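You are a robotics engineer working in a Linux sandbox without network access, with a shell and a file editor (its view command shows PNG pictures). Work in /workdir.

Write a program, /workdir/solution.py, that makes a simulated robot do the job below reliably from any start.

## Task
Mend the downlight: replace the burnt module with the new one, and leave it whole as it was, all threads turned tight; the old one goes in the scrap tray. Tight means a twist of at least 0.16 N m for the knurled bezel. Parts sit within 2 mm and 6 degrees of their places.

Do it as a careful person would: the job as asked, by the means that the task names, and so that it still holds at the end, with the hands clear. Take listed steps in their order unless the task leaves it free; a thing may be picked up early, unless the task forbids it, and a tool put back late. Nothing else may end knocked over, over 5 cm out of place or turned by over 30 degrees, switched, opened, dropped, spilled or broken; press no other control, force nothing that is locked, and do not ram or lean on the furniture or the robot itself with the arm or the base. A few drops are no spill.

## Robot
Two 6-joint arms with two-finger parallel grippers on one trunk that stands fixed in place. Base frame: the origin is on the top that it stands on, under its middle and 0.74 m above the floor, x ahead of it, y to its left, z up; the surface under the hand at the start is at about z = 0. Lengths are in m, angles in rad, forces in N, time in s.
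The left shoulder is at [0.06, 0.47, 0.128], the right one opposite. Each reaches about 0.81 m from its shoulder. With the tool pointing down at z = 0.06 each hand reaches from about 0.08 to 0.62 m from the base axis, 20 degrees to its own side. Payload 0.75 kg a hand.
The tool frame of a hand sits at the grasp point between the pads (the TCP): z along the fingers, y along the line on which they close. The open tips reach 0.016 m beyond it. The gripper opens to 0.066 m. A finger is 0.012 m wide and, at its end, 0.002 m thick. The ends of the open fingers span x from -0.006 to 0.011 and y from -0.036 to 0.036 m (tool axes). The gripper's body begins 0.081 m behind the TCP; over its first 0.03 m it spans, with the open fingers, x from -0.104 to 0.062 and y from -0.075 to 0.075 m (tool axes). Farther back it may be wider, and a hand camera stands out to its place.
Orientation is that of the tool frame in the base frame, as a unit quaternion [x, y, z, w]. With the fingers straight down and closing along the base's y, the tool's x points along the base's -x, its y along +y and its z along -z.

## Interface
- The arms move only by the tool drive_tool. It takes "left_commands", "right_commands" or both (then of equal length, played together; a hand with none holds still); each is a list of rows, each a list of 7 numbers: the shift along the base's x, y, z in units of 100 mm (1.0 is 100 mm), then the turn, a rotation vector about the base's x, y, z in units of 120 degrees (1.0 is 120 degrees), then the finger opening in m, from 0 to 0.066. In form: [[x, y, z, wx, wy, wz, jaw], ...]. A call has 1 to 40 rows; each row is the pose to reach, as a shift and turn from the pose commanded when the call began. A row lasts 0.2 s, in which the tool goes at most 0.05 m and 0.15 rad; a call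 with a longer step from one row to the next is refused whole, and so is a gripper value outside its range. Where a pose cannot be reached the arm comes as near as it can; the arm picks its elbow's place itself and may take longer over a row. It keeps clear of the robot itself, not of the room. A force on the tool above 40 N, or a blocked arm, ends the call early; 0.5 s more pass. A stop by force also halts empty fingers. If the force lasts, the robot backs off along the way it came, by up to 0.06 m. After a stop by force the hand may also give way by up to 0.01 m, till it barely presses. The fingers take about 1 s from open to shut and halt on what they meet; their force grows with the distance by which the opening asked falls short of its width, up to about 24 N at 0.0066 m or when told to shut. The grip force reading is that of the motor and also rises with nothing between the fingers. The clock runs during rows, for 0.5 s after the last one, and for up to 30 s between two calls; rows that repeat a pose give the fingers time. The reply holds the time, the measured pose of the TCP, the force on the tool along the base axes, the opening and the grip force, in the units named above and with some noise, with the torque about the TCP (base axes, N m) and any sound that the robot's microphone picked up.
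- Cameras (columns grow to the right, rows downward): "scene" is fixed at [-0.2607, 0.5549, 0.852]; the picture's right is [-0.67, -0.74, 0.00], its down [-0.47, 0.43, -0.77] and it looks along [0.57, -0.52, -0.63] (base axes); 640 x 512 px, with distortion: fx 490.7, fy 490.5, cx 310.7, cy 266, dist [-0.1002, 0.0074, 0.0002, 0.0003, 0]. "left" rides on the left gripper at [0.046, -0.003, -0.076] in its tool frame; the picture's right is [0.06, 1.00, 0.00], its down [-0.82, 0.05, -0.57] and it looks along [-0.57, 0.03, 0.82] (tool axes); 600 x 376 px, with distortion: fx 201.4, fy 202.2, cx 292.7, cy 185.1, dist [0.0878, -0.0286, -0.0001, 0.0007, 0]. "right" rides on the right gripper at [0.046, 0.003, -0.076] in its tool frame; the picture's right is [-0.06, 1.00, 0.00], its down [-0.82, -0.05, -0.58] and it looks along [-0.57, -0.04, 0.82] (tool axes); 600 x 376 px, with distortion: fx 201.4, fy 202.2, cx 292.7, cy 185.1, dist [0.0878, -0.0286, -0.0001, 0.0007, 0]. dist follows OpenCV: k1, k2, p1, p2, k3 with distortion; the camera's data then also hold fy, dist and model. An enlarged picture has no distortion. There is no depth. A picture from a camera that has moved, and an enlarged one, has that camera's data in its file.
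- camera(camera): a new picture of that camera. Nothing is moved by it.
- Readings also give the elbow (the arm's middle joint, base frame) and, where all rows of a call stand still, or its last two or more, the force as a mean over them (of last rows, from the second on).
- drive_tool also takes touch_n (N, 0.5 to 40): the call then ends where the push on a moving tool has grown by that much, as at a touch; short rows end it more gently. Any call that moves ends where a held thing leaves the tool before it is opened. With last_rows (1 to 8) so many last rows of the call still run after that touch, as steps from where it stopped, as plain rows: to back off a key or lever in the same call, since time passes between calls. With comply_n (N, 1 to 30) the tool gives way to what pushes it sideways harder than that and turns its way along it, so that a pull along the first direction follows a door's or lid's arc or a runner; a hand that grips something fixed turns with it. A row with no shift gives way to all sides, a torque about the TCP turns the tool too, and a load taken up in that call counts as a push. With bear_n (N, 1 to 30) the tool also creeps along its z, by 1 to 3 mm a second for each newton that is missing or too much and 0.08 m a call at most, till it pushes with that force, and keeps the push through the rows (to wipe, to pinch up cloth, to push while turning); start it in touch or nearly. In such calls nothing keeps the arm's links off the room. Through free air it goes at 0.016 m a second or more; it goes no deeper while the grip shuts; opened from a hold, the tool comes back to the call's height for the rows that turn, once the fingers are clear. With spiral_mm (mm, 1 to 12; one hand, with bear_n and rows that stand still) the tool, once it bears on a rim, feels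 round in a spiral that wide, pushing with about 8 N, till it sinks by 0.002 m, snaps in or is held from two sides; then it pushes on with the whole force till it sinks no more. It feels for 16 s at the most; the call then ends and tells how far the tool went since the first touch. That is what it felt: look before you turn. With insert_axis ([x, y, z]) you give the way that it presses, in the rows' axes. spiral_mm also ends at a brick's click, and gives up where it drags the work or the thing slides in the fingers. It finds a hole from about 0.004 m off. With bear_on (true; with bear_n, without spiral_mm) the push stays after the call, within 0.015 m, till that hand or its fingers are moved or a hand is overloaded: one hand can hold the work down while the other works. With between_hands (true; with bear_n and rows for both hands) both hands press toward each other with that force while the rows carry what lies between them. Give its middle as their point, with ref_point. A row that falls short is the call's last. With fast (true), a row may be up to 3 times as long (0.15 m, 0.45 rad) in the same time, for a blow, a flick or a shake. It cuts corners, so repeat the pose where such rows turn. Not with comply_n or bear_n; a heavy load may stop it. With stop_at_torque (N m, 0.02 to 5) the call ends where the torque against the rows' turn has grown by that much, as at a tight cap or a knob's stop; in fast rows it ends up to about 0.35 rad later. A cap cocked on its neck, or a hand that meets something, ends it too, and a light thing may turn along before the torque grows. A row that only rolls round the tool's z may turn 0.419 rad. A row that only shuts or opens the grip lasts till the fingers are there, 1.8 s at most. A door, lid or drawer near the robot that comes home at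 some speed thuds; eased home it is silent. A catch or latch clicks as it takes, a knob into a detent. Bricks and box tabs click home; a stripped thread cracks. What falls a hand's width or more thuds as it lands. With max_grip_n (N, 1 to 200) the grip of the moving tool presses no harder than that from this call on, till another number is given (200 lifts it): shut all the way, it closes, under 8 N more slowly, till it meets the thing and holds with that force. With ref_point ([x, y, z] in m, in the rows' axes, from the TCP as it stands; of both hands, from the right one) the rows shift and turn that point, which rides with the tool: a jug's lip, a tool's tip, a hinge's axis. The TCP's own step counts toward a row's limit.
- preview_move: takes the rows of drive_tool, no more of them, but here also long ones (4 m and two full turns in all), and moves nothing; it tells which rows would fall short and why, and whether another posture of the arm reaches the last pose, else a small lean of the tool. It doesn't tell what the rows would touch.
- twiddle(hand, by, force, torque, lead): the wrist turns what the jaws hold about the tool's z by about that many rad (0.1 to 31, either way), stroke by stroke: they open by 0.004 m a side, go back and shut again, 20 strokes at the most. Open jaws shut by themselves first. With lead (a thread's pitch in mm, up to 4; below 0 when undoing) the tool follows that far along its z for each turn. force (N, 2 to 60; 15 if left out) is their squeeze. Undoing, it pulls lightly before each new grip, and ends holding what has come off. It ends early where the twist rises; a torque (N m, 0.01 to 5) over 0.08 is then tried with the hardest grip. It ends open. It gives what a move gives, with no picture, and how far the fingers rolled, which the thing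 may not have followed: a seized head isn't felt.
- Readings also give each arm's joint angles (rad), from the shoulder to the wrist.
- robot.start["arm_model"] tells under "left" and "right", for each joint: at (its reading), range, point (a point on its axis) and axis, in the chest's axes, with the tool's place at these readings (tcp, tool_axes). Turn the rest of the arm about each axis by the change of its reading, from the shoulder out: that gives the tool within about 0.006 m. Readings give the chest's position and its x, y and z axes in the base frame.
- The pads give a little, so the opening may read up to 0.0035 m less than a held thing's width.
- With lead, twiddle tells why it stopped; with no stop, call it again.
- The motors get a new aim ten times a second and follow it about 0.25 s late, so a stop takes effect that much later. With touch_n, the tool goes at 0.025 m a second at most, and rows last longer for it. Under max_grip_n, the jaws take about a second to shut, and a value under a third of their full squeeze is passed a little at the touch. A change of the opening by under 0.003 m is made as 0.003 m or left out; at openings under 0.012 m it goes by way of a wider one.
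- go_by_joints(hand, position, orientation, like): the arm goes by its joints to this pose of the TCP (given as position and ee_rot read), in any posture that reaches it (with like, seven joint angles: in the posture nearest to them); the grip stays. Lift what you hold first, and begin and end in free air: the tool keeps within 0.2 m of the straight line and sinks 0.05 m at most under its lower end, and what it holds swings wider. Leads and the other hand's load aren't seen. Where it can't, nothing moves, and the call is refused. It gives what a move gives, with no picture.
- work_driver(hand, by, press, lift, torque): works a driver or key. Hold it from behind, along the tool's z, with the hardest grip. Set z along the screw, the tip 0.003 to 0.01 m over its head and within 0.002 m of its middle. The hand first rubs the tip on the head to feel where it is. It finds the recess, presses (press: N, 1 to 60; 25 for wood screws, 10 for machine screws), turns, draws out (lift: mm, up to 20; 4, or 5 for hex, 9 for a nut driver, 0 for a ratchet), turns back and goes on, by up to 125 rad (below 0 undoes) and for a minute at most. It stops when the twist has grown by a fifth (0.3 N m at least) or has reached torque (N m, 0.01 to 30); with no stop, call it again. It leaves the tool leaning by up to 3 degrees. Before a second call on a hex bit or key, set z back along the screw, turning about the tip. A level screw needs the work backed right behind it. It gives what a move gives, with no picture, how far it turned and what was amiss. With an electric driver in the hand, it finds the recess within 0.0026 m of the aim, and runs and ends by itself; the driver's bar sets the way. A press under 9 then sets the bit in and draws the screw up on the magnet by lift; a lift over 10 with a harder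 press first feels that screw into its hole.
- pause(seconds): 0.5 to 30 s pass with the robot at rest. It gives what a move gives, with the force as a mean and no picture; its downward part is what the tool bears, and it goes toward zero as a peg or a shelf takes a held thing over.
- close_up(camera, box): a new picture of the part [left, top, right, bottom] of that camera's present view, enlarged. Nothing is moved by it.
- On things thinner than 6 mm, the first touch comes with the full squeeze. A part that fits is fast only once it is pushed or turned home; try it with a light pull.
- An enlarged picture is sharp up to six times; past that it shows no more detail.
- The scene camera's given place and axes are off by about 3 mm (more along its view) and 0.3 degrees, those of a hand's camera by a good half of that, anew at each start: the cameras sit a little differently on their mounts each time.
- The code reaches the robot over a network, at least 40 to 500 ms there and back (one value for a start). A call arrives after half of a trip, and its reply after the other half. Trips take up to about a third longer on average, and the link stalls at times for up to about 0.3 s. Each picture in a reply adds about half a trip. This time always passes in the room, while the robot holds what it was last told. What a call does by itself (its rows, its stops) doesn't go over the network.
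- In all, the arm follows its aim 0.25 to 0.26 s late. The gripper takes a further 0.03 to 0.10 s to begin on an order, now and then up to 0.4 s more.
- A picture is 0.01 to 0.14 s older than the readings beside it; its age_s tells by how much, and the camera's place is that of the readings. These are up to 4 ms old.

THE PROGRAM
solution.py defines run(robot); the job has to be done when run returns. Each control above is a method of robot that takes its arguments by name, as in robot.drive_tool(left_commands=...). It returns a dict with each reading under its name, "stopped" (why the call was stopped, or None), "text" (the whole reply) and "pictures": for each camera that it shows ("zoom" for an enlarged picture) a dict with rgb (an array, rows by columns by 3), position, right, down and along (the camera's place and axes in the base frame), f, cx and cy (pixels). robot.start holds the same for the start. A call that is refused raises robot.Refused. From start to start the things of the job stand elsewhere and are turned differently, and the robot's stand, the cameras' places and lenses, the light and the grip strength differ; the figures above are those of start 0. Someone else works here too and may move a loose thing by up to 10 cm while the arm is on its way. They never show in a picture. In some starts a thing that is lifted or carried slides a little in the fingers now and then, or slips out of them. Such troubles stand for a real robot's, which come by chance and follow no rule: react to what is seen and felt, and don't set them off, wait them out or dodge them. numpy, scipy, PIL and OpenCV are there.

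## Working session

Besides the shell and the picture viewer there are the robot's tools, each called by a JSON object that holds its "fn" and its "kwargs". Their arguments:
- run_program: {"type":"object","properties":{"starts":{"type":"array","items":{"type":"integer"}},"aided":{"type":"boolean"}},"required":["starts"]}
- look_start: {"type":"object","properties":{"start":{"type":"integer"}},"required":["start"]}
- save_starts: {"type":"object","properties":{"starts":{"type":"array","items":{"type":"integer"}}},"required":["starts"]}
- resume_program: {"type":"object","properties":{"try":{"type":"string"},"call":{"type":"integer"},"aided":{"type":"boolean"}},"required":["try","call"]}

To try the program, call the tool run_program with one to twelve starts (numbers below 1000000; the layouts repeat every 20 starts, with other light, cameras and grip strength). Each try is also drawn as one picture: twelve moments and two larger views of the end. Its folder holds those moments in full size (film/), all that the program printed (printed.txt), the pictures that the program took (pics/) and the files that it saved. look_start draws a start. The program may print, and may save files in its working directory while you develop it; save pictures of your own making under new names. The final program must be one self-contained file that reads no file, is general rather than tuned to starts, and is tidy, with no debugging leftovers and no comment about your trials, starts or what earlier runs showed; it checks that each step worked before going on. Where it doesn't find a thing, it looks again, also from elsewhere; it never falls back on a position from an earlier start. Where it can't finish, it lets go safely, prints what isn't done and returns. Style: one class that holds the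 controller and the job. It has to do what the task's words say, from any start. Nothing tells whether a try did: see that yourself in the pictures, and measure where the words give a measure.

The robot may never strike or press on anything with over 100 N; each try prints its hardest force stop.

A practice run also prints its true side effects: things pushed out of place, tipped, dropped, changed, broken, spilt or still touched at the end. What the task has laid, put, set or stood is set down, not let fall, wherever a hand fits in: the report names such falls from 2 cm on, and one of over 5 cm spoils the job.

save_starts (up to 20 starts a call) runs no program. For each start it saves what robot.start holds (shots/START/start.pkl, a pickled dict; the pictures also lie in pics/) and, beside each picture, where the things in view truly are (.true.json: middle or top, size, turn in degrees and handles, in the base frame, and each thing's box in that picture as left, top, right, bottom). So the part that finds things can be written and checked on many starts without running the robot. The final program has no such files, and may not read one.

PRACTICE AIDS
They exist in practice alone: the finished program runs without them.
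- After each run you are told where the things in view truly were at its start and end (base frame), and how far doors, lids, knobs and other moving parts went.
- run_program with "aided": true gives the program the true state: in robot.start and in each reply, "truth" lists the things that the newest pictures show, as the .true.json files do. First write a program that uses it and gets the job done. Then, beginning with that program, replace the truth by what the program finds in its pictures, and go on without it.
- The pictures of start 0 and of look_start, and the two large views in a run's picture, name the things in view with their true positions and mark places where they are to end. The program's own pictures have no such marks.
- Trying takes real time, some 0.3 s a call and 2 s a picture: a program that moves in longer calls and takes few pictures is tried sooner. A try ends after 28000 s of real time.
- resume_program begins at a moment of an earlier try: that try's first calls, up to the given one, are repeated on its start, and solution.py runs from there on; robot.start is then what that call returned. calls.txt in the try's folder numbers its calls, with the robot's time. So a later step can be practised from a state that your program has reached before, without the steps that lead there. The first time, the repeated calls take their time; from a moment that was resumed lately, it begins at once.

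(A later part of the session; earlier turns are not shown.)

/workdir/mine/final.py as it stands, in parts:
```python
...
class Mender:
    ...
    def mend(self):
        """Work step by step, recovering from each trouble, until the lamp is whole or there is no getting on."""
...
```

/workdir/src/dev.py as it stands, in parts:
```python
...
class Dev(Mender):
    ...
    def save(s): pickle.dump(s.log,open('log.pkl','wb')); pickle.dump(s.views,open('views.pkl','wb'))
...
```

```bash
cd /workdir; sed -n 1060,1360p solution.py
```

```text
    def look(self, camera, centre=None, radius=0.0):
        """A view from a camera: the whole picture, or enlarged round a ball."""
        lens, arm = self.lenses[camera], self.arms.get(camera)
        if centre is None:
            picture = self.ask("camera", camera=camera)["pictures"][camera]
        else:
            pose = true_camera(arm, arm.q, arm.errors) if arm else camera_pose(lens)
            corners = place(inv(pose), centre) + radius * np.vstack([np.eye(3), -np.eye(3)])
            pixels, size = project(lens, corners), np.array(np.shape(lens["rgb"])[1::-1])
            half = size * np.clip((np.ptp(pixels, axis=0) / size).max(), 1 / 6, 1) / 2
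            middle = np.clip((pixels.min(0) + pixels.max(0)) / 2, half, size - half)
            box = np.r_[middle - half, middle + half].round().astype(int).tolist()
            picture = self.ask("close_up", camera=camera, box=box)["pictures"]["zoom"]
        pose = camera_pose(picture)
        if arm:
            arm.q = inverse(arm, pose @ inv(arm.mount), arm.q)
            pose = true_camera(arm, arm.q, arm.errors)
        return make_view(picture, pose)

    def correct(self, arm, view, found, known, leeway):
        """Correct an arm's model by a thing that it sees, whose pose is known within some leeway.

        Gives the thing's pose as the corrected arm sees it, or None if the two don't agree."""
        seen, axes = inv(view.pose) @ found.pose, np.kron(np.eye(2), known[:3, :3])

        def misfit(errors):
            return axes @ twist_of(inv(true_camera(arm, arm.q, errors) @ seen) @ known)

        errors, noise = arm.errors, 2 * axes @ found.spread @ axes.T + np.diag(np.square(leeway))
        for _ in range(3):
            miss = misfit(errors)
            jac = np.stack([(misfit(errors + 1e-5 * e) - miss) / 1e-5 for e in np.eye(len(errors))], 1)
            weight, miss = inv(jac @ arm.doubt @ jac.T + noise), miss + jac @ (arm.errors - errors)
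            gain = arm.doubt @ jac.T @ weight
            errors = arm.errors - gain @ miss
        if miss @ weight @ miss > 80:
            return None
        arm.errors, arm.doubt = errors, arm.doubt - gain @ jac @ arm.doubt
        return true_camera(arm, arm.q, errors) @ seen

    def grounded(self, camera, view, found):
        """The pose of a part that is seen on the bench. Lying free and seen from close by, it corrects the arm."""
        part, pose, posts = found.part, found.pose, self.obstacles()
        base = base_of(part, pose)
        if norm(base - view.pose[:3, 3]) > 0.22:
            return stood(part, pose, base * LEVEL + UP * min(self.levels(part, base), key=lambda z: abs(z - base[2])))
        if found.share < 0.7 or (apart(posts[:, :2], base[:2]) - posts[:, 3]).min() < part.radius:
            return pose
        leeway = (1, 1, 4e-4, 4e-3, 4e-3, 1) if abs(pose[2, 2]) > 0.7 else (1, 1, 3e-3, 1, 1, 1)
        corrected = self.correct(self.arms[camera], view, found, rested(part, pose), leeway)
        return pose if corrected is None else rested(part, corrected)

    def sight(self, camera, point, reach=0.02):
        """Look closely at a place, and note which part is uppermost there and how it lies; gives that part, if any."""
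        pile = self.pile(point)
        candidates = [(part, point * LEVEL + UP * z) for part in self.missing(pile) for z in self.levels(part, point)]
        if not candidates:
            return None
        middle = np.mean([foot + UP * part.height / 2 for part, foot in candidates], 0)
        view = self.look(camera, middle, max(size_of(part) for part, _ in candidates) + reach)
        vague = camera != "scene" and not (self.calibrated and camera == self.worker.side)
        found = recognise(view, candidates, reach, 0.1 if vague else 0.012 if camera == "scene" else 0.025)
        if not found or found.score < (FAINT if (pile or self.lenient) and point[0] < self.back() else CLEAR):
            return None
        top = post_of(found.part, found.pose)[2]
        self.forget(*(part for part in pile
                      if part.entry >= found.part.entry or post_of(part, self.places[part])[2] > top))
        pose = found.pose if self.at_lamp(point) else self.grounded(camera, view, found)
        self.places.update(pieces(found.part, pose))
        return found.part

    def review(self):
        """See what is on top of the lamp, from three sides if need be, and that the lens shows in the bezel."""
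        arm, middle = self.worker, self.jig[:3, 3]
        self.rest(self.other(arm))
        arm.jaw, height = OPEN, 0.17 if BEZEL in self.missing() else 0.13
        for turn, reach in (0, 0.012), (0.8, 0.025), (-0.8, 0.025):
            self.hop(arm, tool_pose(middle + height * UP, self.bearing(arm, middle) + turn, LEAN))
            if self.sight(arm.side, middle, reach):
                break
        else:
            self.forget(*self.stack())
        if self.seated(BEZEL) and self.seated(LENS):
            if shows(self.look(arm.side), "pale", middle + ring(0.01, LENS.seat + LENS.height)).mean() < 0.5:
                self.forget(LENS)

    def viewpoints(self, cameras):
        """Cameras to search with: first as they stand, then with the hands out of the way and at other places."""
        yield from cameras
        if self.holder():
            return
        if self.calibrated:
            self.review()
        arms = sorted(self.arms.values(), key=lambda arm: apart(arm.shoulder, self.lost_at))
        for arm in arms:
            self.rest(arm)
        yield "scene"
        for arm in arms:
            inward = -np.sign(arm.shoulder[1])
            for bearing in sorted(inward * np.array([-0.7, 0, 0.7, 1.2]),
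                                  key=lambda bearing: abs(bearing - self.bearing(arm, self.lost_at))):
                point = place(frame(arm.shoulder * LEVEL, UP * bearing), (0.3, 0, 0.24))
                self.travel(arm, tool_pose(point, bearing, -0.1))
                yield arm.side if arm.side in cameras else "scene"
            self.rest(arm)

    def locate(self, thing, *cameras):
        """The pose of the lamp or the tray."""
        for camera in self.viewpoints(cameras):
            pose = search(self.look(camera), thing)
            if pose is not None and thing is LAMP:
                pose = fit_lamp(self.look(camera, pose[:3, 3] + 0.04 * UP, 0.1), pose)
            if pose is not None:
                return pose
        raise RuntimeError(f"the {thing.name} is nowhere to be seen")

    def scan(self, camera, part):
        """Look closely at the likeliest places that show a part's colours, until some missing part turns up."""
        posts = self.obstacles(lamp=BEZEL.seat + BEZEL.height)
        points = leads(self.look(camera), part, posts[posts[:, 2] > TRAY_FLOOR], self.lost_at)
        points = (point for point in points if sum(apart(point, bare) < 0.04 for bare in self.bare) < 2)
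        reach, count = (0.05, 5) if self.lenient else (0.03, 3)
        return any(self.sight(camera, point, reach) for point in islice(points, count))

    def find(self):
        """Find one of the missing parts."""
        missing = self.missing()
        for camera in self.viewpoints(["scene", *self.arms]):
            if self.missing() != missing or self.scan(camera, missing[0]):
                return
        self.bare, self.lenient = [], True
        raise RuntimeError(f"the {missing[0].name} is nowhere to be seen")

    def inspect(self, arm, part, guess):
        """The pose of a part that should be close to a guessed one, or pitched from it, if it is seen so."""
        middle, across = middle_of(part, guess), self.hand(arm)[:3, 1]
        guesses = [frame(middle, across * pitch) @ frame(-middle) @ guess for pitch in (0, 0.15, -0.15, 0.3, -0.3)]
        found = best_of(measure(self.look(arm.side, middle, size_of(part) + 0.008), part, guesses, 0.012))
        return found and found.pose

    def check_hold(self, arm):
        """Measure how the part lies in the hand."""
        part, guess = arm.part, self.hand(arm) @ arm.held
        pose = self.inspect(arm, part, guess) if self.holds(arm, part) else None
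        if pose is None or norm(middle_of(part, pose) - middle_of(part, guess)) > 0.008:
            raise RuntimeError(f"the {part.name} is not in the hand as it should be")
        arm.held = inv(self.hand(arm)) @ pose

    # ------------------------------------------------------------ getting ready

    def survey(self):
        """Find the lamp, and choose the arm that works there."""
        try:
            self.jig = self.locate(LAMP, "scene")
        except RuntimeError:
            self.jig = self.locate(LAMP, *self.arms)
        self.places = {part: shifted(self.jig, UP * part.seat) for part in (BURNT, REFLECTOR, LENS, BEZEL)}
        self.worker, self.lost_at = self.arms["left" if self.jig[1, 3] > -0.025 else "right"], self.jig[:3, 3]
        self.rest(self.other(self.worker))

    def sight_jig(self, arm, rough):
        """Correct an arm's model by a look at the jig, if that is made out."""
        view, guesses = self.look(arm.side, self.jig[:3, 3] + 0.04 * UP, 0.09 if rough else 0.065), [self.jig]
        if rough:
            turns = np.vstack([(0, 0, 0), 0.08 * np.eye(3), -0.08 * np.eye(3)])
            guesses = [slide(view, self.jig @ frame(turn=turn), lamp_outline, 70)[0] for turn in turns]
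        found = best_of([fit(view, guess, lamp_outline, reaches=(12, 8, 4, 3, 3) if rough else (8, 4, 3))
                         for guess in guesses], 0.8 if rough else 0.6)
        return found and self.correct(arm, view, found, self.jig, [1e-4] * 3 + [1e-3] * 3) is not None

    def calibrate(self):
        """Learn the working arm's errors by looking at the jig from several sides."""
        arm, middle = self.worker, self.jig[:3, 3]
        bearing, sightings = self.bearing(arm, middle), 0
        self.rest(self.other(arm))
        self.uncalibrate(arm)
        for heading, lean, offset in 2 * [
                (0, 0.2, (-0.02, 0, 0.16)), (0, 0.3, (0, 0, 0.125)), (0.8, 0.4, (-0.05, -0.05, 0.14)),
                (-0.8, 0.4, (-0.05, 0.05, 0.14)), *((turn, 0, (-0.005, 0, 0.125)) for turn in (-2, 2, 0))]:
            point = place(frame(middle, UP * bearing), offset) + UP * (0 if sightings else 0.01)
            self.travel(arm, tool_pose(point, bearing + heading, lean))
            if (sightings and self.sight_jig(arm, rough=False)) or self.sight_jig(arm, rough=True):
                sightings += 1
            if sightings >= 6 and heading == lean == 0:
                self.calibrated = True
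                return
        raise RuntimeError("the hand's camera does not make out the jig")

    # ------------------------------------------------------------ taking

    def placer(self, part):
        """The arm that puts a part where it belongs."""
        if part is BURNT:
            return min(self.arms.values(), key=lambda arm: apart(self.tray[:3, 3], arm.shoulder))
        return self.worker

    def taker(self, part, point):
        """The arm that takes a part from a place: the one that puts it where it belongs, if it reaches that far."""
        if self.at_lamp(point):
            return self.worker
        return min(self.arms.values(),
                   key=lambda arm: (max(REACH, apart(point, arm.shoulder)), arm is not self.placer(part)))

    def opening(self, part, point):
        return OPEN if self.at_lamp(point) else min(OPEN, 2 * part.radius + 0.017)

    def crowding(self, tool, points, posts):
        """A cost for a hand that comes near posts, the trunk or the back of the bench."""
        outside, back = place(tool, points), max(place(tool, PADS)[0] + 0.02, self.back())
        astray = max(0, 0.075 - apart(outside, 0).min(), (outside @ (1, 0, -0.7)).max() - back)
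        return 1000 * max(0, lift(outside, posts, 0.003, 3)) + 100 * astray

    def grasps(self, arm, part, pose):
        """The costs and tool poses of the ways to take a part, the best first.

        A good one has room and a clear view, differs from those tried, and lets the part be seated or righted."""
        point = place(pose, UP * (part.hold if tilt_of(pose) < 1 else part.waist))
        point[2] = max(point[2], base_of(part, pose)[2] + 0.009)
        bearing, posts = self.bearing(arm, point), self.obstacles(but=part)
        points = np.vstack([hull(self.opening(part, point)) - back * UP for back in (0, HOVER / 2, HOVER)])
        sightline, options = np.linspace(PADS, arm.mount[:3, 3] - HOVER * UP, 8)[1:], []
        for heading in bearing + np.linspace(-2.6, 2.6, 53):
            for lean in LEANS[0] + 0.02, -0.3, 0, LEAN, 0.6, LEANS[1] - 0.01:
                tool = tool_pose((0, 0, 0), heading, lean)
                square = swing(tool[:3, 1], unit(tool[:3, 1] - pose[:3, 2] * (pose[:3, 2] @ tool[:3, 1])))
                if norm(square) < 0.35:
                    tool = frame(point, square) @ tool
                    cost = laying(part, pose[:3, 2] @ tool[:3, :3])[0] + 3 * norm(square) ** 2
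                    cost += 0.1 * (heading - bearing) ** 2 + 0.5 * (lean - LEAN) ** 2
                    cost += self.crowding(tool, points, posts)
                    cost += 100 * max(0, lift(place(tool, sightline), posts, 0.015, 10))
                    cost += 4 * sum(likeness(tool, tried) for tried in self.tried)
                    if part is NEW and arm is self.worker:
                        at_pins = heading + self.pin_turn(pose) - self.bearing(arm, self.jig[:3, 3])
                        cost += 0.5 * wrap(at_pins, np.pi) ** 2
                    options.append((cost, tool))
        options.sort(key=itemgetter(0))
        return ((cost, tool) for cost, tool in options if self.reaches(arm, tool, tool @ frame(-HOVER * UP)))

    def give_up(self, part, pose):
        """Note that a part is not to be had where it was thought to be."""
        self.forget(part)
        self.bare.append(middle_of(part, pose))

    def best_grasp(self, arm, part, pose):
        for _, tool in self.grasps(arm, part, pose):
            return tool
        self.give_up(part, pose)
        raise RuntimeError(f"the {part.name} is out of reach")

    def hover(self, arm, part, pose, goal):
        """Stand back from a grasp and look; gives the part that is seen there, if any."""
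        self.lost_at, seen = middle_of(part, pose), None
        try:
            self.hop(arm, goal @ frame(-HOVER * UP))
            seen = self.sight(arm.side, self.lost_at)
        finally:
            if not seen:
                self.give_up(part, pose)
                self.tried.append(goal)
        return seen

    def approach(self, arm, part, pose):
        """Hover over a part and see how it lies; gives its pose and the tool's for it, or None if it has gone."""
        goal = self.best_grasp(arm, part, pose)
        for _ in range(3):
            seen = self.hover(arm, part, pose, goal) or self.sight(arm.side, self.lost_at, 0.04)
            top, pose = self.uppermost(seen) if seen else (None, None)
            if top is not part:
                return None
            before, goal = goal, self.best_grasp(arm, part, pose)
            if likeness(before, goal) > 0.75:
                break
        return pose, goal

    def grasp(self, arm, part, pose, goal):
        """Come down round a part and shut the fingers on it, with their tips just clear of what it lies on."""
        self.forget(part)
        self.tried.append(goal)
        self.travel(arm, shifted(goal, UP * (post_of(part, pose)[2] + 0.012 - place(goal, PADS)[2])))
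        short = self.creep(arm, goal, 0.007)
        if short > 0.004:
            raise RuntimeError(f"the fingers meet something on their way to the {part.name}")
        if short > 0.001:
            goal = shifted(goal, UP * (short + 0.0015))
            self.creep(arm, goal)
        self.settle(arm, goal, 0.001)
        self.grip(arm, 0)
        if not self.holds(arm, part):
            raise RuntimeError(f"the fingers missed the {part.name}")
        arm.part, arm.held = part, inv(self.hand(arm)) @ pose

    def take(self, wanted):
        """Pick up a part from the lamp or the bench, or first what lies on it."""
        part, pose = self.uppermost(wanted)
        point = middle_of(part, pose)
        arm = self.taker(part, point)
        self.rest(self.other(arm))
        arm.jaw = self.opening(part, point)
        plan = self.approach(arm, part, pose)
```

```bash
cd /workdir; sed -n 1360,1660p solution.py
```

```text
        plan = self.approach(arm, part, pose)
        if plan:
            self.grasp(arm, part, *plan)
            start, nested = self.hand(arm), (part.entry - part.seat) * self.at_lamp(point)
            if self.creep(arm, shifted(start, UP * (nested + 0.012)), 0.005) > 0.006 and nested:
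                self.creep(arm, start)
                self.screwed = part is BEZEL
                self.release(arm)
                raise RuntimeError(f"the {part.name} is stuck")
            self.check_hold(arm)
            self.tried, self.bare, self.lenient = [], [], False

    # ------------------------------------------------------------ putting down

    def handy(self, arm):
        """Whether the part in a hand is held so that it can go to its place."""
        return laying(arm.part, arm.held[:3, 2])[0] < 0.2

    def free_spot(self, arm, relay=False):
        """A bare place on the bench near the lamp; for a relay, one that both arms reach."""
        spots, middle, posts = grid((0.13, 0.45), (-0.45, 0.45), 0.01), self.jig[:3, 3], self.obstacles()
        clutter = coverage(self.look("scene"), spots, ("not green", np.vstack([ring(0.02, 0), ring(0.05, 0)])))
        cost, room = apart(spots, middle) + 0.3 * clutter, 0.07 if self.handy(arm) else 0.14
        limits = [(apart(spots[:, None, :2], posts[:, :2]) - posts[:, 3]).min(1) - room,
                  middle[0] - 0.02 - spots[:, 0], apart(spots, 0) - 0.1 - room]
        for user in self.arms.values() if relay else [arm]:
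            limits += [REACH - 0.02 - apart(spots, user.shoulder), apart(spots, user.shoulder) - 0.24]
        if not relay:
            cost += 0.5 * np.maximum(0, REACH - apart(spots, self.other(arm).shoulder))
        return spots[(cost - 30 * np.minimum(0, limits).sum(0)).argmin()]

    def carrying(self, arm, point, heading=None):
        """The tool pose that has the held part standing on a point, facing as it does or another way.

        Over the lamp, the new module's holes are in line with the pins."""
        up = laying(arm.part, arm.held[:3, 2])[1]
        tool = tool_pose(point, heading_of(self.hand(arm)) if heading is None else heading, lean_of(up))
        pose = frame(turn=swing(tool[:3, :3] @ up, UP)) @ tool @ arm.held
        if arm.part is NEW and self.at_lamp(point):
            pose = frame(turn=UP * self.pin_turn(pose)) @ pose
        return stood(arm.part, pose, point) @ inv(arm.held)

    def facing(self, arm, point):
        """The way to face at a point: along the arm if it can, or as suits the next grasp of a part to be righted."""
        part, bearing = arm.part, self.bearing(arm, point)

        def cost(heading):
            tool = self.carrying(arm, point, heading)
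            q = self.joints_for(arm, tool)
            effort = 0.1 * (heading - bearing) ** 2 + 0.3 * q[3] ** 2 + 100 * (not is_easy(q))
            if self.handy(arm) or not is_easy(q):
                return effort
            pose = stood(part, tool @ arm.held, point * LEVEL)
            regrasp = next(self.grasps(self.taker(part, point), part, pose), [30])[0]
            return effort + regrasp + self.crowding(pose @ inv(arm.held), hull(OPEN), self.obstacles())

        return min(bearing + np.linspace(-2.4, 2.4, 13), key=cost)

    def carry_to(self, arm, point):
        """Carry the held part to a point, and level it there if it has turned a little in the fingers."""
        for _ in range(3):
            self.hop(arm, self.carrying(arm, point, self.facing(arm, point)))
            if self.handy(arm):
                self.check_hold(arm)
            if not self.handy(arm) or norm(self.miss(arm, self.carrying(arm, point))[1]) < 0.04:
                return
            self.rise(arm, 0.008)

    def let_go(self, arm):
        """Open the fingers and rise clear of what they held."""
        part, arm.part = arm.part, None
        if arm.jaw == 0:
            self.grip(arm, min(OPEN, 2 * part.radius + 0.014) if part else OPEN)
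        self.creep(arm, shifted(self.hand(arm), UP * ((part or BEZEL).radius + 0.002)), 0.008)
        self.rise(arm, 0.018)

    def release(self, arm):
        """Leave the held part where it stands."""
        pose = self.hand(arm) @ arm.held
        self.places.update(pieces(arm.part, pose))
        self.lost_at = middle_of(arm.part, pose)
        self.let_go(arm)

    def set_down(self, arm, point):
        """Lower the held part on to a level surface, let it go and see how it stands."""
        self.carry_to(arm, point + 0.014 * UP)
        exact = arm is self.worker and self.handy(arm)
        if self.creep(arm, self.carrying(arm, point - UP * (0 if exact else 0.004))) > 0.012:
            raise RuntimeError(f"something is in the way of the {arm.part.name}")
        part = arm.part
        self.release(arm)
        if not self.sight(arm.side, self.lost_at):
            self.forget(part)
        if self.stack() and self.in_order():
            self.review()

    def scrap(self, arm):
        """Lay the held module in the tray, if that is still at its place."""
        point = self.tray[:3, 3]
        self.carry_to(arm, point + 0.06 * UP)
        self.tray = None
        self.tray = self.locate(TRAY, arm.side, "scene", self.other(arm).side)
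        if apart(self.tray[:3, 3], point) < 0.015:
            self.set_down(arm, self.tray[:3, 3] + TRAY_FLOOR * UP)

    def seat(self, arm):
        """Put the held part in its place on the lamp, unless it has turned too far in the fingers."""
        part, middle = arm.part, self.jig[:3, 3]
        offsets = np.array([(0, 0, 0), *-ring(0.001, 0, 4), (0, 0, 0)]) - (DRIFT, 0, 0)
        for point in place(frame(middle, UP * self.bearing(arm, middle)), offsets):
            self.carry_to(arm, middle + UP * (part.entry + 0.018))
            if not self.handy(arm):
                return
            entry = self.carrying(arm, point + UP * (part.entry + 0.003))
            if self.creep(arm, entry) < 0.004:
                self.settle(arm, entry, 0.0006)
                if self.creep(arm, shifted(entry, UP * (part.seat - part.entry - 0.003)), 0.003) < 0.0022:
                    self.release(arm)
                    return self.review()
                self.creep(arm, shifted(entry, UP * 0.005))
            self.rise(arm, 0.01)
        raise RuntimeError(f"the {part.name} does not go home")

    def deliver(self, arm):
        """Put the held part where it belongs; or else on the bench, to wait, to be righted or for the other arm."""
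        relay = arm is not self.placer(arm.part)
        if relay or not self.handy(arm) or not (arm.part is BURNT or self.is_due(arm.part)):
            self.set_down(arm, self.free_spot(arm, relay))
        elif arm.part is BURNT:
            self.scrap(arm)
        else:
            self.seat(arm)

    # ------------------------------------------------------------ the thread

    def clasp(self, arm, height, roll):
        """Take the bezel on the lamp with the hand upright and its last joint at an angle."""
        point = self.jig[:3, 3] + UP * (height + BEZEL.hold)
        bearing, arm.jaw = self.bearing(arm, point), OPEN
        goal = tool_pose(point, bearing - roll)
        if norm(self.miss(arm, goal)[0]) > 0.008:
            self.hop(arm, tool_pose(point + 0.04 * UP, bearing))
            self.roll(arm, roll - arm.q[5])
            self.travel(arm, shifted(goal, 0.03 * UP))
            self.creep(arm, goal, 0.007)
        else:
            self.roll(arm, roll - arm.q[5])
        self.settle(arm, goal, 0.001)
        self.grip(arm, 0)
        if not self.holds(arm, BEZEL):
            raise RuntimeError("the fingers missed the bezel")

    def unclasp(self, arm, guess):
        """Open the hand, turn it to the front and measure the height of the bezel."""
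        self.grip(arm, OPEN)
        for roll in 0, 0.8, -0.8:
            self.roll(arm, roll - arm.q[5])
            pose = self.inspect(arm, BEZEL, shifted(self.jig, UP * guess))
            if pose is not None:
                self.places[BEZEL] = pose
                return pose[2, 3]
        raise RuntimeError("the bezel is not seen on the lamp")

    def unscrew(self):
        """Turn the bezel out until it stops rising."""
        arm, height = self.worker, TIGHT_HEIGHT
        for _ in range(8):
            self.clasp(arm, height, ROLL_LIMIT)
            self.roll(arm, -2 * ROLL_LIMIT, 0.2)
            before, height = height, self.unclasp(arm, height + 0.001)
            if height > BEZEL.seat - 0.001 and height - before < 0.0007:
                self.screwed = False
                return self.let_go(arm)
        raise RuntimeError("the bezel does not come loose")

    def snug(self, arm, idle, wanted):
        """Turn on in small steps until the twist is as far above idle as wanted or the fingers slip; gives how far."""
        start, twists = self.hand(arm), [0, 0]
        while len(twists) < 20 and np.mean(twists[-2:]) < wanted and arm.q[5] < ROLL_LIMIT + 0.1:
            self.roll(arm, 0.05 if twists[-1] < wanted - 0.03 else 0.02)
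            if norm(self.miss(arm, start)[0][:2]) > 0.002:
                break
            twists.append(self.twist(arm) - idle)
        return np.convolve(twists, [0.5, 0.5]).max()

    def tighten(self):
        """Turn the bezel in until it is down and the twist has grown well beyond that of the running thread."""
        arm, height, running, wanted = self.worker, self.places[BEZEL][2, 3], [], 1.5 * TIGHT_TWIST
        self.screwed = True
        for _ in range(9):
            self.clasp(arm, height, -ROLL_LIMIT)
            growth = 0
            if self.roll(arm, 2 * ROLL_LIMIT, 0.2, stop_at_torque=0.1):
                growth = self.snug(arm, np.median(running or [0.1]), wanted)
            else:
                running.append(self.twist(arm))
            height = self.unclasp(arm, max(TIGHT_HEIGHT, height - 0.001))
            if growth >= wanted and height < TIGHT_HEIGHT + 0.001:
                self.tight = True
                print(f"The bezel is down and holds a twist of over {growth:.2f} N m.")
                return self.let_go(arm)
            if growth >= wanted:
                break
            if growth > TIGHT_TWIST / 2:
                wanted = max(TIGHT_TWIST, wanted - 0.03)
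        self.unscrew()
        self.take(BEZEL)
        raise RuntimeError("the bezel does not screw down tight")

    # ------------------------------------------------------------ the job

    def step(self):
        """Do the next thing that the places of the parts call for."""
        if self.jig is None:
            self.survey()
        elif self.tray is None:
            self.tray = self.locate(TRAY, "scene", *self.arms)
        elif self.holder():
            self.deliver(self.holder())
        elif self.missing():
            self.find()
        elif not self.calibrated:
            self.calibrate()
        elif not self.in_order() and self.screwed and BEZEL in self.stack():
            self.unscrew()
        elif not self.in_order():
            self.take(self.stack()[-1])
        elif not self.scrapped():
            self.take(BURNT)
        elif len(self.stack()) < len(MENDED):
            self.take(MENDED[len(self.stack())])
        else:
            self.tighten()

    def unload(self, arm):
        """Put down a part that may hang anywhere in the fingers, feeling for the bench."""
        self.creep(arm, shifted(self.hand(arm), 0.025 * UP), 0.008)
        spot = self.free_spot(arm)
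        self.hop(arm, self.carrying(arm, spot + 0.035 * UP, self.facing(arm, spot)), spare=0.025)
        self.creep(arm, self.carrying(arm, spot - 0.004 * UP))

    def free_hands(self):
        """Put down what is still held, and get the hands into free air."""
        self.ask("pause", seconds=1)
        for arm in self.arms.values():
            self.halt(arm)
            if arm.part and self.width(arm) > 0.01:
                self.unload(arm)
            if arm.part:
                self.lost_at = place(self.hand(arm), PADS)
            if arm.jaw == 0 or self.hand(arm)[2, 3] < 0.11:
                self.let_go(arm)

    def recover(self):
        self.free_hands()
        if self.calibrated:
            self.uncalibrate(self.other(self.worker))
            self.review()

    def withdraw(self):
        self.free_hands()
        for arm in self.arms.values():
            self.rest(arm)

    def works(self, action):
        try:
            action()
        except (RuntimeError, ValueError, cv2.error) as trouble:
            print(f"Trouble: {trouble}.")
            return False
        return True

    def undone(self):
        jobs = [] if self.scrapped() else ["the burnt module is not in the scrap tray"]
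        jobs += [f"the {part.name} is not fitted" for part in MENDED if self.jig is None or not self.seated(part)]
        return jobs if self.tight else jobs + ["the bezel is not tightened on the mended lamp"]

    def mend(self):
        """Work step by step, recovering from each trouble, until the lamp is whole or there is no getting on."""
        action, troubles = self.step, 0
        for _ in range(MOST_STEPS):
            if self.works(action):
                action = self.step
            else:
                action, troubles = self.recover, troubles + 1
            if self.tight or troubles > MOST_TROUBLES:
                break
        for _ in range(3):
            if self.works(self.withdraw):
                break
        print("Not done: " + "; ".join(self.undone()) + "." if self.undone() else "The downlight is mended.")


def run(robot):
    Mender(robot).mend()
```

```bash
cd /workdir; ls runs/060_start308 runs/060_start308/film; ls runs/060_start308/pics | wc -l; sed -n 60,175p runs/060_start308/calls.txt | cut -c1-200
```

```text
runs/060_start308:
calls.txt
film
film.png
pics
printed.txt
solution.py

runs/060_start308/film:
00_0s.png
01_107s.png
02_299s.png
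03_672s.png
04_1036s.png
05_1528s.png
06_2084s.png
07_2291s.png
08_2634s.png
09_2984s.png
10_3342s.png
11_3718s.png
1522
60 114.9 s drive_tool
61 115.8 s drive_tool
62 117.4 s drive_tool
63 123.8 s drive_tool
64 124.9 s drive_tool
65 127.0 s drive_tool
66 127.2 s close_up
67 128.5 s drive_tool
68 129.4 s drive_tool
69 130.3 s drive_tool
70 131.3 s drive_tool
71 132.2 s drive_tool
72 133.1 s drive_tool
73 135.0 s drive_tool
74 135.2 s close_up
75 139.4 s drive_tool
76 140.3 s drive_tool
77 141.2 s drive_tool
78 142.2 s drive_tool
79 143.1 s drive_tool
80 144.0 s drive_tool
81 144.9 s drive_tool
82 146.5 s drive_tool
83 147.4 s drive_tool
84 148.3 s drive_tool
85 149.2 s drive_tool
86 150.2 s drive_tool
87 151.1 s drive_tool
88 152.0 s drive_tool
89 152.9 s drive_tool
90 154.1 s drive_tool
91 154.9 s drive_tool
92 155.9 s drive_tool
93 156.8 s drive_tool
94 157.7 s drive_tool
95 157.8 s close_up
96 158.4 s camera
97 160.6 s drive_tool
98 162.3 s pause
99 163.2 s go_by_joints
100 164.2 s go_by_joints
101 165.8 s drive_tool
102 166.8 s drive_tool
103 167.7 s drive_tool
104 168.6 s drive_tool
105 169.4 s drive_tool
106 170.4 s drive_tool
107 171.3 s drive_tool
108 172.6 s drive_tool
109 172.8 s close_up
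110 175.6 s camera
111 176.0 s close_up
112 190.6 s close_up
113 199.6 s close_up
114 208.9 s camera
115 209.4 s close_up
116 228.4 s close_up
117 243.5 s close_up
118 259.5 s camera
119 259.9 s close_up
120 269.4 s close_up
121 281.4 s close_up
122 292.7 s drive_tool
123 292.9 s close_up
124 299.3 s drive_tool
125 299.5 s camera
126 300.0 s close_up
127 316.9 s close_up
128 324.9 s close_up
129 336.1 s drive_tool
130 336.3 s camera
131 336.7 s close_up
132 353.9 s camera
133 354.3 s close_up
134 360.9 s close_up
135 366.2 s close_up
136 373.1 s camera
137 373.7 s close_up
138 384.7 s close_up
139 393.3 s close_up
140 399.2 s camera
141 399.6 s close_up
142 405.4 s close_up
143 412.0 s close_up
144 426.8 s drive_tool
145 427.0 s close_up
146 428.8 s drive_tool
147 432.4 s drive_tool
148 432.6 s camera
149 433.0 s close_up
150 438.8 s close_up
151 444.1 s close_up
152 453.9 s drive_tool
153 454.1 s camera
154 454.6 s close_up
155 460.0 s close_up
156 466.4 s close_up
157 480.6 s drive_tool
158 480.8 s camera
159 481.2 s close_up
160 486.9 s close_up
161 496.4 s close_up
162 504.7 s drive_tool
163 504.9 s camera
164 505.3 s close_up
165 510.8 s close_up
166 516.1 s close_up
167 524.3 s drive_tool
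168 524.5 s camera
169 524.9 s close_up
170 532.6 s drive_tool
171 535.8 s drive_tool
172 536.0 s camera
173 536.4 s close_up
174 542.9 s close_up
175 548.8 s close_up
```

```bash
cd /workdir; cat b.sh fin.sh; ls src; ls; wc -l src/*
```

```text
#!/bin/bash
cd /workdir/src; cat a_geom.py b_vision.py c_ctl.py $( [ -f d_job.py ] && echo d_job.py ) dev.py "$@" > ../solution.py; python -m py_compile ../solution.py
#!/bin/bash
cd /workdir/src; cat a_geom.py b_vision.py c_ctl.py d_job.py z_run.py > ../mine/final.py; python -m py_compile ../mine/final.py
a_geom.py
b_vision.py
c_ctl.py
d_job.py
dev.py
mark.py
x1.py
x10.py
x11.py
x12.py
x2.py
x3.py
x4.py
x5.py
x6.py
x7.py
x8.py
x9.py
z_run.py
__pycache__
an1.py
an2.py
an20.py
an21.py
an22.py
an23.py
an24.py
an25.py
an26.py
an27.py
an28.py
an29.py
an3.py
an30.py
an31.py
an32.py
an33.py
an4.py
an40.py
an41.py
an42.py
an43.py
an44.py
an45.py
an46.py
an47.py
an48.py
an5.py
an50.py
an51.py
an52.py
an53.py
an6.py
an60.py
an61.py
an62.py
an63.py
an64.py
an65.py
an66.py
an67.py
an7.py
an70.py
an71.py
an72.py
an73.py
an74.py
an8.py
an80.py
an81.py
an82.py
an83.py
an90.py
an91.py
an92.py
an93.py
an94.py
an95.py
an96.py
an97.py
an98.py
b.sh
ba.py
ba1.py
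ba2.py
const0.py
ctl.py
ctl2.py
ctl3.py
e1.py
e10.py
e11.py
e2.py
e3.py
e4.py
e5.py
e6.py
e7.py
e8.py
e9.py
ed.py
explib.py
fin.sh
head.py
jq.py
kin.py
lg.sh
lib.py
lint.py
mine
mont.py
p1.py
p2.py
p3.py
p4.py
p5.py
pics
runs
shots
show.py
sm.sh
solution.py
src
src_old1
src_old10
src_old11
src_old2
src_old3
src_old4
src_old5
src_old6
src_old7
src_old8
src_old9
start0
t1.py
t2.py
t3.py
t42.sh
vis.py
   177 src/a_geom.py
   560 src/b_vision.py
   470 src/c_ctl.py
   443 src/d_job.py
    70 src/dev.py
     1 src/mark.py
    21 src/x1.py
    23 src/x10.py
    18 src/x11.py
     8 src/x12.py
    28 src/x2.py
    26 src/x3.py
     8 src/x4.py
    19 src/x5.py
    18 src/x6.py
     4 src/x7.py
    49 src/x8.py
    23 src/x9.py
     4 src/z_run.py
  1970 total
```

```bash
cd /workdir; ls runs/060_start308/pics | grep png | head -40; cat mont.py; cat src/dev.py; cat src/x9.py; cat src/x7.py; cat ed.py
```

```text
000_left.png
000_right.png
000_scene.png
001_scene.png
002_zoom.png
005_scene.png
006_scene.png
007_zoom.png
009_zoom.png
012_zoom.png
014_zoom.png
017_zoom.png
019_zoom.png
022_zoom.png
024_zoom.png
039_zoom.png
055_zoom.png
070_zoom.png
081_zoom.png
090_zoom.png
1000_zoom.png
1001_zoom.png
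1002_zoom.png
1003_zoom.png
1004_zoom.png
1006_left.png
1007_zoom.png
1009_left.png
1010_zoom.png
1012_left.png
1013_zoom.png
1014_zoom.png
1015_zoom.png
1017_left.png
1018_zoom.png
1019_zoom.png
1020_zoom.png
1021_zoom.png
1022_zoom.png
1025_right.png
import sys
from PIL import Image, ImageDraw
out=sys.argv[1]; cols=int(sys.argv[2]); sc=float(sys.argv[3]); fs=sys.argv[4:]
ims=[Image.open(f).convert('RGB') for f in fs]
w=int(max(i.width for i in ims)*sc);h=int(max(i.height for i in ims)*sc)
M=Image.new('RGB',(w*cols,h*((len(ims)+cols-1)//cols)))
for k,(i,f) in enumerate(zip(ims,fs)):
    i=i.resize((int(i.width*sc),int(i.height*sc)),Image.LANCZOS); ImageDraw.Draw(i).text((3,3),f.split('/')[-1],fill=(255,0,255))
    M.paste(i,((k%cols)*w,(k//cols)*h))
M.save(out)

import pickle, base64
np.set_printoptions(precision=2, suppress=True, linewidth=170)
NAMED={p.name:p for p in PARTS}
LOG=open('log.txt','w'); _print=print
def print(*a,**k):
    _print(*a,**k)
    if 'file' not in k: _print(*a,file=LOG,flush=True)
_recognise=recognise; LAST={}
def recognise(view,points,reach,vague):
    f=_recognise(view,points,reach,vague); LAST.update(found=f,points=points,reach=reach); return f
class Dev(Mender):
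    def __init__(s, robot, load=None):
        s.log=[]; s.views=[]; s.n=0; s.depth=0; s.k=0
        if load:
            d=pickle.loads(base64.b64decode(load)); s.__dict__.update(d); s.robot=robot; s.state=dict(robot.start); s.depth=0
            s.places={NAMED[n]:p for n,p in s.places.items()}
            for a in s.arms.values(): a.part=a.part and NAMED[a.part]
            for k,l in s.lenses.items(): l['rgb']=np.zeros(l['rgb'],np.uint8)
            s.ask('pause',seconds=.5)
        else: super().__init__(robot)
    def p(s,*a): print(f'{s.n:3d} {s.state.get("clock",0):5.0f}'+'  '*s.depth,*a,file=LOG,flush=True)
    def ask(s, control, **a):
        r=super().ask(control, **a); s.n+=1
        s.log.append((control,a,{k:v for k,v in r.items() if k not in('pictures','text')}))
        x=[l for l in r['text'].split('\n') if l and not l.startswith(('left','right','chest','clock')) and control in('drive_tool','pause')]
        if x: s.p('>>',x)
        return r
    def mark(s):
        d={k:v for k,v in s.__dict__.items() if k not in('robot','state','log','views','places','arms','worker')}
        d['arms']={k:SimpleNamespace(**{**vars(a),'part':a.part and a.part.name}) for k,a in s.arms.items()}; d['worker']=s.worker and d['arms'][s.worker.side]
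        d['places']={p.name:x for p,x in s.places.items()}
        d['lenses']={k:{**l,'rgb':np.shape(l['rgb'])} for k,l in s.lenses.items()}
        open('marks.txt','a').write(f'{s.n} '+base64.b64encode(pickle.dumps(d)).decode()+'\n')
    def works(s,action):
        s.mark(); s.p('====',action.__name__,{p.name[:4]:(middle_of(p,x)*1e3).round().astype(int).tolist()+[round(np.degrees(tilt_of(x)))] for p,x in s.places.items()}); return super().works(action)
    def look(s,camera,centre=None,radius=0.):
        v=super().look(camera,centre,radius); s.views.append(dict(n=s.n,tag=camera,pic={k:x for k,x in v.lens.items() if k!='rgb'},pose=v.pose,jig=s.jig,centre=centre)); return v
    def told(s,part,pose): return f'{part.name} at {(base_of(part,pose)-s.jig[:3,3]*s.at_lamp(pose[:3,3]))*1e3} tilt {np.degrees(tilt_of(pose)):.1f} yaw {np.degrees(yaw_of(pose)):.1f}'
    def sight(s,camera,point,reach=.02):
        LAST.clear(); r=super().sight(camera,point,reach); f=LAST.get('found')
        if LAST: s.views[-1].update(points={p.name:x for p,x in LAST['points'][::-1]},reach=reach,part=f and f.part.name,found=f and f.pose)
        s.p('sight',camera,point*1e3,[p.name[:4] for p,_ in LAST.get('points',[])],f and f'share {f.share:.2f} score {f.score:.0f} '+s.told(f.part,f.pose)+('' if r else ' REJECTED')); return r
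    def scan(s,camera,part):
        s.p('scan',camera,part.name); k=len(s.views); posts=s.obstacles(lamp=BEZEL.seat+BEZEL.height)
        try: return super().scan(camera,part)
        finally: s.views[k].update(scan=part.name,posts=posts,near=s.lost_at)
    def inspect(s,arm,part,guess):
        pose=super().inspect(arm,part,guess); s.views[-1].update(part=part.name,guess=guess,found=pose)
        s.p('inspect',None if pose is None else s.told(part,pose)+f' d {(middle_of(part,pose)-middle_of(part,guess))*1e3} {np.degrees(norm(pose[:3,2]-guess[:3,2])):.1f}'); return pose
    def correct(s,arm,view,found,known,leeway):
        h=s.hand(arm); r=super().correct(arm,view,found,known,leeway); s.p('correct',r is not None,f'share {found.share:.2f}',twist_of(inv(h)@s.hand(arm))*1e3); return r
    def locate(s,thing,*c):
        r=super().locate(thing,*c); s.p('locate',thing.name,r[:2,3]*1e3,round(np.degrees(yaw_of(r)))); return r
    def nudge(s,arm,shift,turn):
        super().nudge(arm,shift,turn); s.say(arm,'. %5.1f'%(shift[2]*1e3),s.tip(arm))
    def grip(s,arm,o): super().grip(arm,o); s.say(arm,'grip')
    def roll(s,arm,angle,pace=.4,**o): r=super().roll(arm,angle,pace,**o); s.say(arm,'roll %.2f'%angle); return r
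    def travel(s,arm,goal,height=None): super().travel(arm,goal,height); s.say(arm,'travel err %s'%((s.hand(arm)-goal)[:3,3]*1e3).round(1))
    def say(s,arm,t='',point=PADS):
        T=s.hand(arm); h=arm.side; P=T@arm.held if arm.part else T
        s.p(t,h[0],((place(T,point)-(0 if s.jig is None else s.jig[:3,3]))*1e3).round(1),'tilt',np.degrees(P[:2,2]).round(1),'q6 %.2f'%arm.q[5],'F',s.state[h+'_contact_force'],'M',s.state[h+'_ft_torque'],'w',s.state[h+'_grip_width'])
    def save(s): pickle.dump(s.log,open('log.pkl','wb')); pickle.dump(s.views,open('views.pkl','wb'))
def traced(name):
    def f(s,*a,**k):
        s.p(name.upper(),*[getattr(x,'name',None) or getattr(x,'side',None) or (x if isinstance(x,(str,float)) else x*1e3 if np.shape(x)==(3,) else '') for x in a]); s.depth+=1
        try: return getattr(Mender,name)(s,*a,**k)
        finally: s.depth-=1
    setattr(Dev,name,f)
for n_ in 'survey calibrate approach grasp take let_go set_down scrap seat unload review clasp unscrew tighten snug find rest settle creep'.split(): traced(n_)
class Faulty(Dev):
    def plan(s):
        s.rng=np.random.default_rng(int(abs(s.state['left_position'][0]*1e4+s.state['right_position'][1]*1e8))+SEED); s.leg=0
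        s.faults=set(s.rng.choice(6,2,replace=False).tolist())
    def deliver(s,arm):
        leg=s.leg; s.leg+=1
        if leg not in s.faults: return super().deliver(arm)
        r=s.rng; m=s.jig[:3,3]; b=s.bearing(arm,m); mode=r.choice(['edge','tumble'])
        if arm is not s.worker: mode='tumble'; m=s.hand(arm)[:3,3]*LEVEL
        a=r.uniform(0,6.28); way=np.array([np.cos(a),np.sin(a),0])
        if mode=='edge':
            top=max([NEW.entry]+[post_of(p,s.places[p])[2] for p in s.stack()])
            tool=s.carrying(arm,m+way*r.uniform(.005,.045)+UP*(top+r.uniform(.008,.02)),b)
        else:
            way[0]=-abs(way[0]); tool=tool_pose(m+way*r.uniform(.08,.13)+UP*r.uniform(.07,.11),b,r.choice([-.5,-.3,.7,.9]))
        s.hop(arm,tool); print('FAULT',mode,arm.part.name,((place(s.hand(arm),PADS)-s.jig[:3,3])*1e3).round())
        s.grip(arm,OPEN); s.grip(arm,0)
        raise RuntimeError('dropped')
SEED=3
def run(robot):
    s=Faulty(robot); s.plan()
    try: s.mend()
    finally: s.save()
def run(robot):
    s=Dev(robot)
    try: s.mend()
    finally: s.save()
class F:
    def __init__(s,n): s.n='/workdir/src/'+n; s.s=open(s.n).read()
    def rep(s,a,b):
        assert s.s.count(a)==1,(s.s.count(a),a)
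        s.s=s.s.replace(a,b); s.w()
    def cut(s,a,b,new):
        i=s.s.index(a); j=s.s.index(b,i) if b else len(s.s)
        s.s=s.s[:i]+new+s.s[j:]; s.w()
    def w(s): open(s.n,'w').write(s.s)
A,B,C,D,V=map(F,('a_geom.py','b_vision.py','c_ctl.py','d_job.py','dev.py'))
```

```bash
cd /workdir; ls runs/060_start308/pics | grep png | sort -n | sed -n 15,45p | tr '\n' ' '; cd runs/060_start308/pics; python /workdir/mont.py /workdir/mine/m308.png 3 0.62 $(ls | grep png | sort -n | sed -n 18,29p)
```

```text
024_zoom.png 039_zoom.png 055_zoom.png 070_zoom.png 081_zoom.png 090_zoom.png 114_zoom.png 115_scene.png 129_zoom.png 130_scene.png 131_zoom.png 132_zoom.png 134_zoom.png 135_left.png 137_zoom.png 138_zoom.png 140_zoom.png 142_right.png 144_zoom.png 145_zoom.png 146_zoom.png 149_zoom.png 152_scene.png 153_zoom.png 154_zoom.png 156_zoom.png 159_right.png 160_zoom.png 161_scene.png 162_zoom.png 163_zoom.png 
```

View /workdir/mine/m308.png

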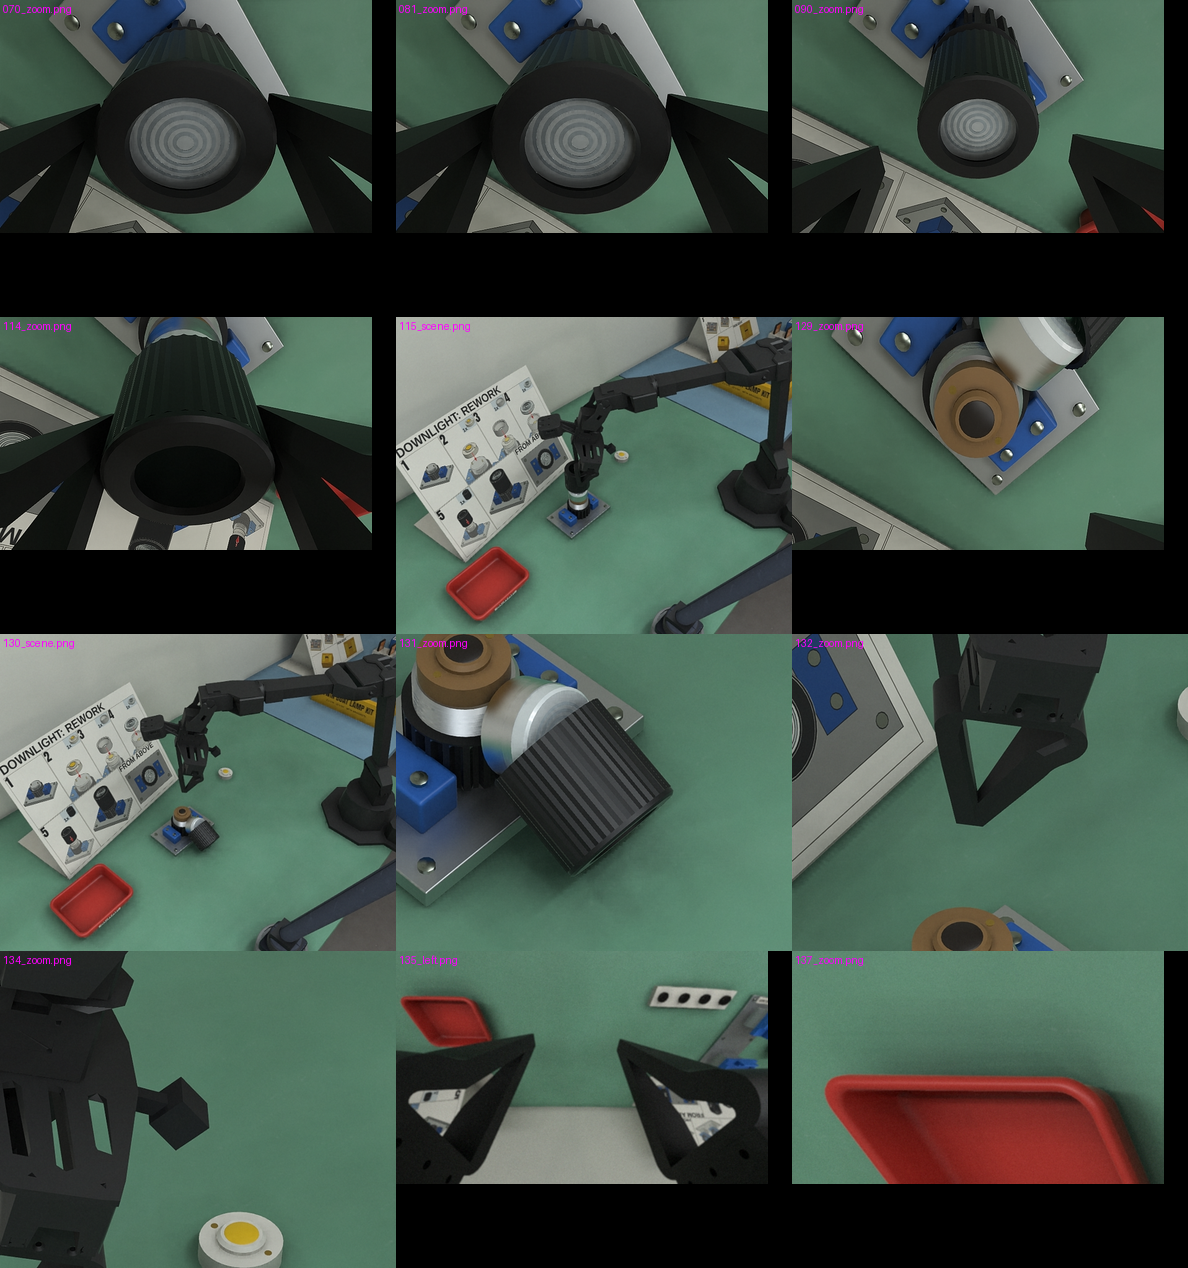

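```bash
cd /workdir; awk '{print $1,$2,$4}' runs/060_start308/calls.txt | awk '{ if ($3!=p) {if(p!="") printf "%s-%s:%s(%s) ", s,l,substr(p,1,2),t; s=$1; t=$2} p=$3; l=$1 }' | cut -c1-6000 | tr ' ' '\n' | awk -F'[-:]' '($3 ~ /^dr/ && $2-$1>=4) || $3 ~ /^pa/' | tr '\n' ' '; python mont.py mine/m308b.png 3 0.66 runs/060_start308/film/0[3-6]*.png
```

```text
21-31:dr(52.2) 33-44:dr(73.3) 46-56:dr(93.7) 58-65:dr(113.1) 67-73:dr(128.5) 75-94:dr(139.4) 98-98:pa(162.3) 101-108:dr(165.8) 191-191:pa(625.2) 271-280:dr(1131.6) 287-296:dr(1147.7) 302-309:dr(1168.8) 317-327:dr(1191.1) 333-341:dr(1212.7) 346-363:dr(1228.2) 428-428:pa(1521.1) 498-498:pa(1750.0) 559-559:pa(1921.2) 622-622:pa(2109.8) 
```

```bash
cd /workdir; cp -r src src_old12; cat > src/x13.py <<'E'
MOST_TROUBLES=3
def run(robot):
    s=Dev(robot)
    try: s.mend()
    finally: s.save()
E
./b.sh x13.py; cat sm.sh lg.sh
```

```text
#!/bin/bash
# sm.sh run [from to]: the log without the single moves
./lg.sh $1 ${2:-0} ${3:-99999} ${4:-170} | grep -v -E '^ ?[0-9]+ [0-9]+ (\. |travel|roll|grip|SETTLE|CREEP|REST|LET_GO|CLASP|GRASP|APPROACH|SNUG|correct True)'
#!/bin/bash
# lg.sh run from to
awk -v a=$2 -v b=$3 '{n=$1+0; if($1 ~ /^[0-9]+$/) cur=n; if(cur>=a && cur<=b) print}' /workdir/runs/$1*/log.txt | sed 's/  */ /g; s/\[ /[/g; s/array//g' | cut -c1-${4:-150}
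```

{"fn": "run_program", "kwargs": {"starts": [301,308]}}

```text
start 301: the program ran to its end; ended at 450 s after 368 calls; force stops 0; side effects: none; picture: runs/061_start301/film.png
truly, at the start (base frame, m): new module middle [0.266, -0.196, 0.008], turned -11.0 degrees; frosted lens middle [0.367, -0.15, 0.091], turned -90.0 degrees; knurled bezel middle [0.367, -0.15, 0.074], turned -90.0 degrees; scrap tray top [0.357, 0.135, 0.004], turned -87.0 degrees; scrap tray middle [0.357, 0.135, 0.018], turned -87.0 degrees; leaflet middle [0.559, -0.037, 0.133], turned -87.0 degrees
truly, at the end (base frame, m): round reflector middle [0.366, -0.15, 0.08], turned -91.0 degrees; frosted lens middle [0.366, -0.15, 0.091], turned -91.0 degrees; knurled bezel middle [0.367, -0.15, 0.075], turned 117.0 degrees; burnt module middle [0.355, 0.14, 0.012], turned -35.0 degrees; scrap tray top [0.357, 0.135, 0.004], turned -87.0 degrees; screw holder middle [0.267, 0.71, 0.008], turned -90.0 degrees; scrap tray middle [0.357, 0.135, 0.018], turned -87.0 degrees
The bezel is down and holds a twist of over 0.24 N m.
The downlight is mended.

start 308: the program ran to its end; ended at 832 s after 602 calls; force stops 0; side effects: none; picture: runs/061_start308/film.png
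truly, at the start (base frame, m): new module middle [0.429, -0.338, 0.008], turned 5.0 degrees; frosted lens middle [0.367, -0.1, 0.091], turned -90.0 degrees; knurled bezel middle [0.367, -0.1, 0.074], turned -90.0 degrees; scrap tray top [0.357, 0.185, 0.004], turned -87.0 degrees; scrap tray middle [0.357, 0.185, 0.018], turned -87.0 degrees; leaflet middle [0.576, -0.007, 0.133], turned -81.0 degrees
truly, at the end (base frame, m): frosted lens middle [0.366, -0.101, 0.09], turned -111.0 degrees; knurled bezel middle [0.367, -0.1, 0.074], turned 110.0 degrees; burnt module middle [0.357, 0.185, 0.012], turned -53.0 degrees; scrap tray top [0.357, 0.185, 0.004], turned -87.0 degrees; scrap tray middle [0.357, 0.185, 0.018], turned -87.0 degrees; screw holder middle [0.267, 0.76, 0.008], turned -90.0 degrees
Trouble: the reflector is nowhere to be seen.
Trouble: the fingers meet something on their way to the reflector.
The bezel is down and holds a twist of over 0.26 N m.
The downlight is mended.
```

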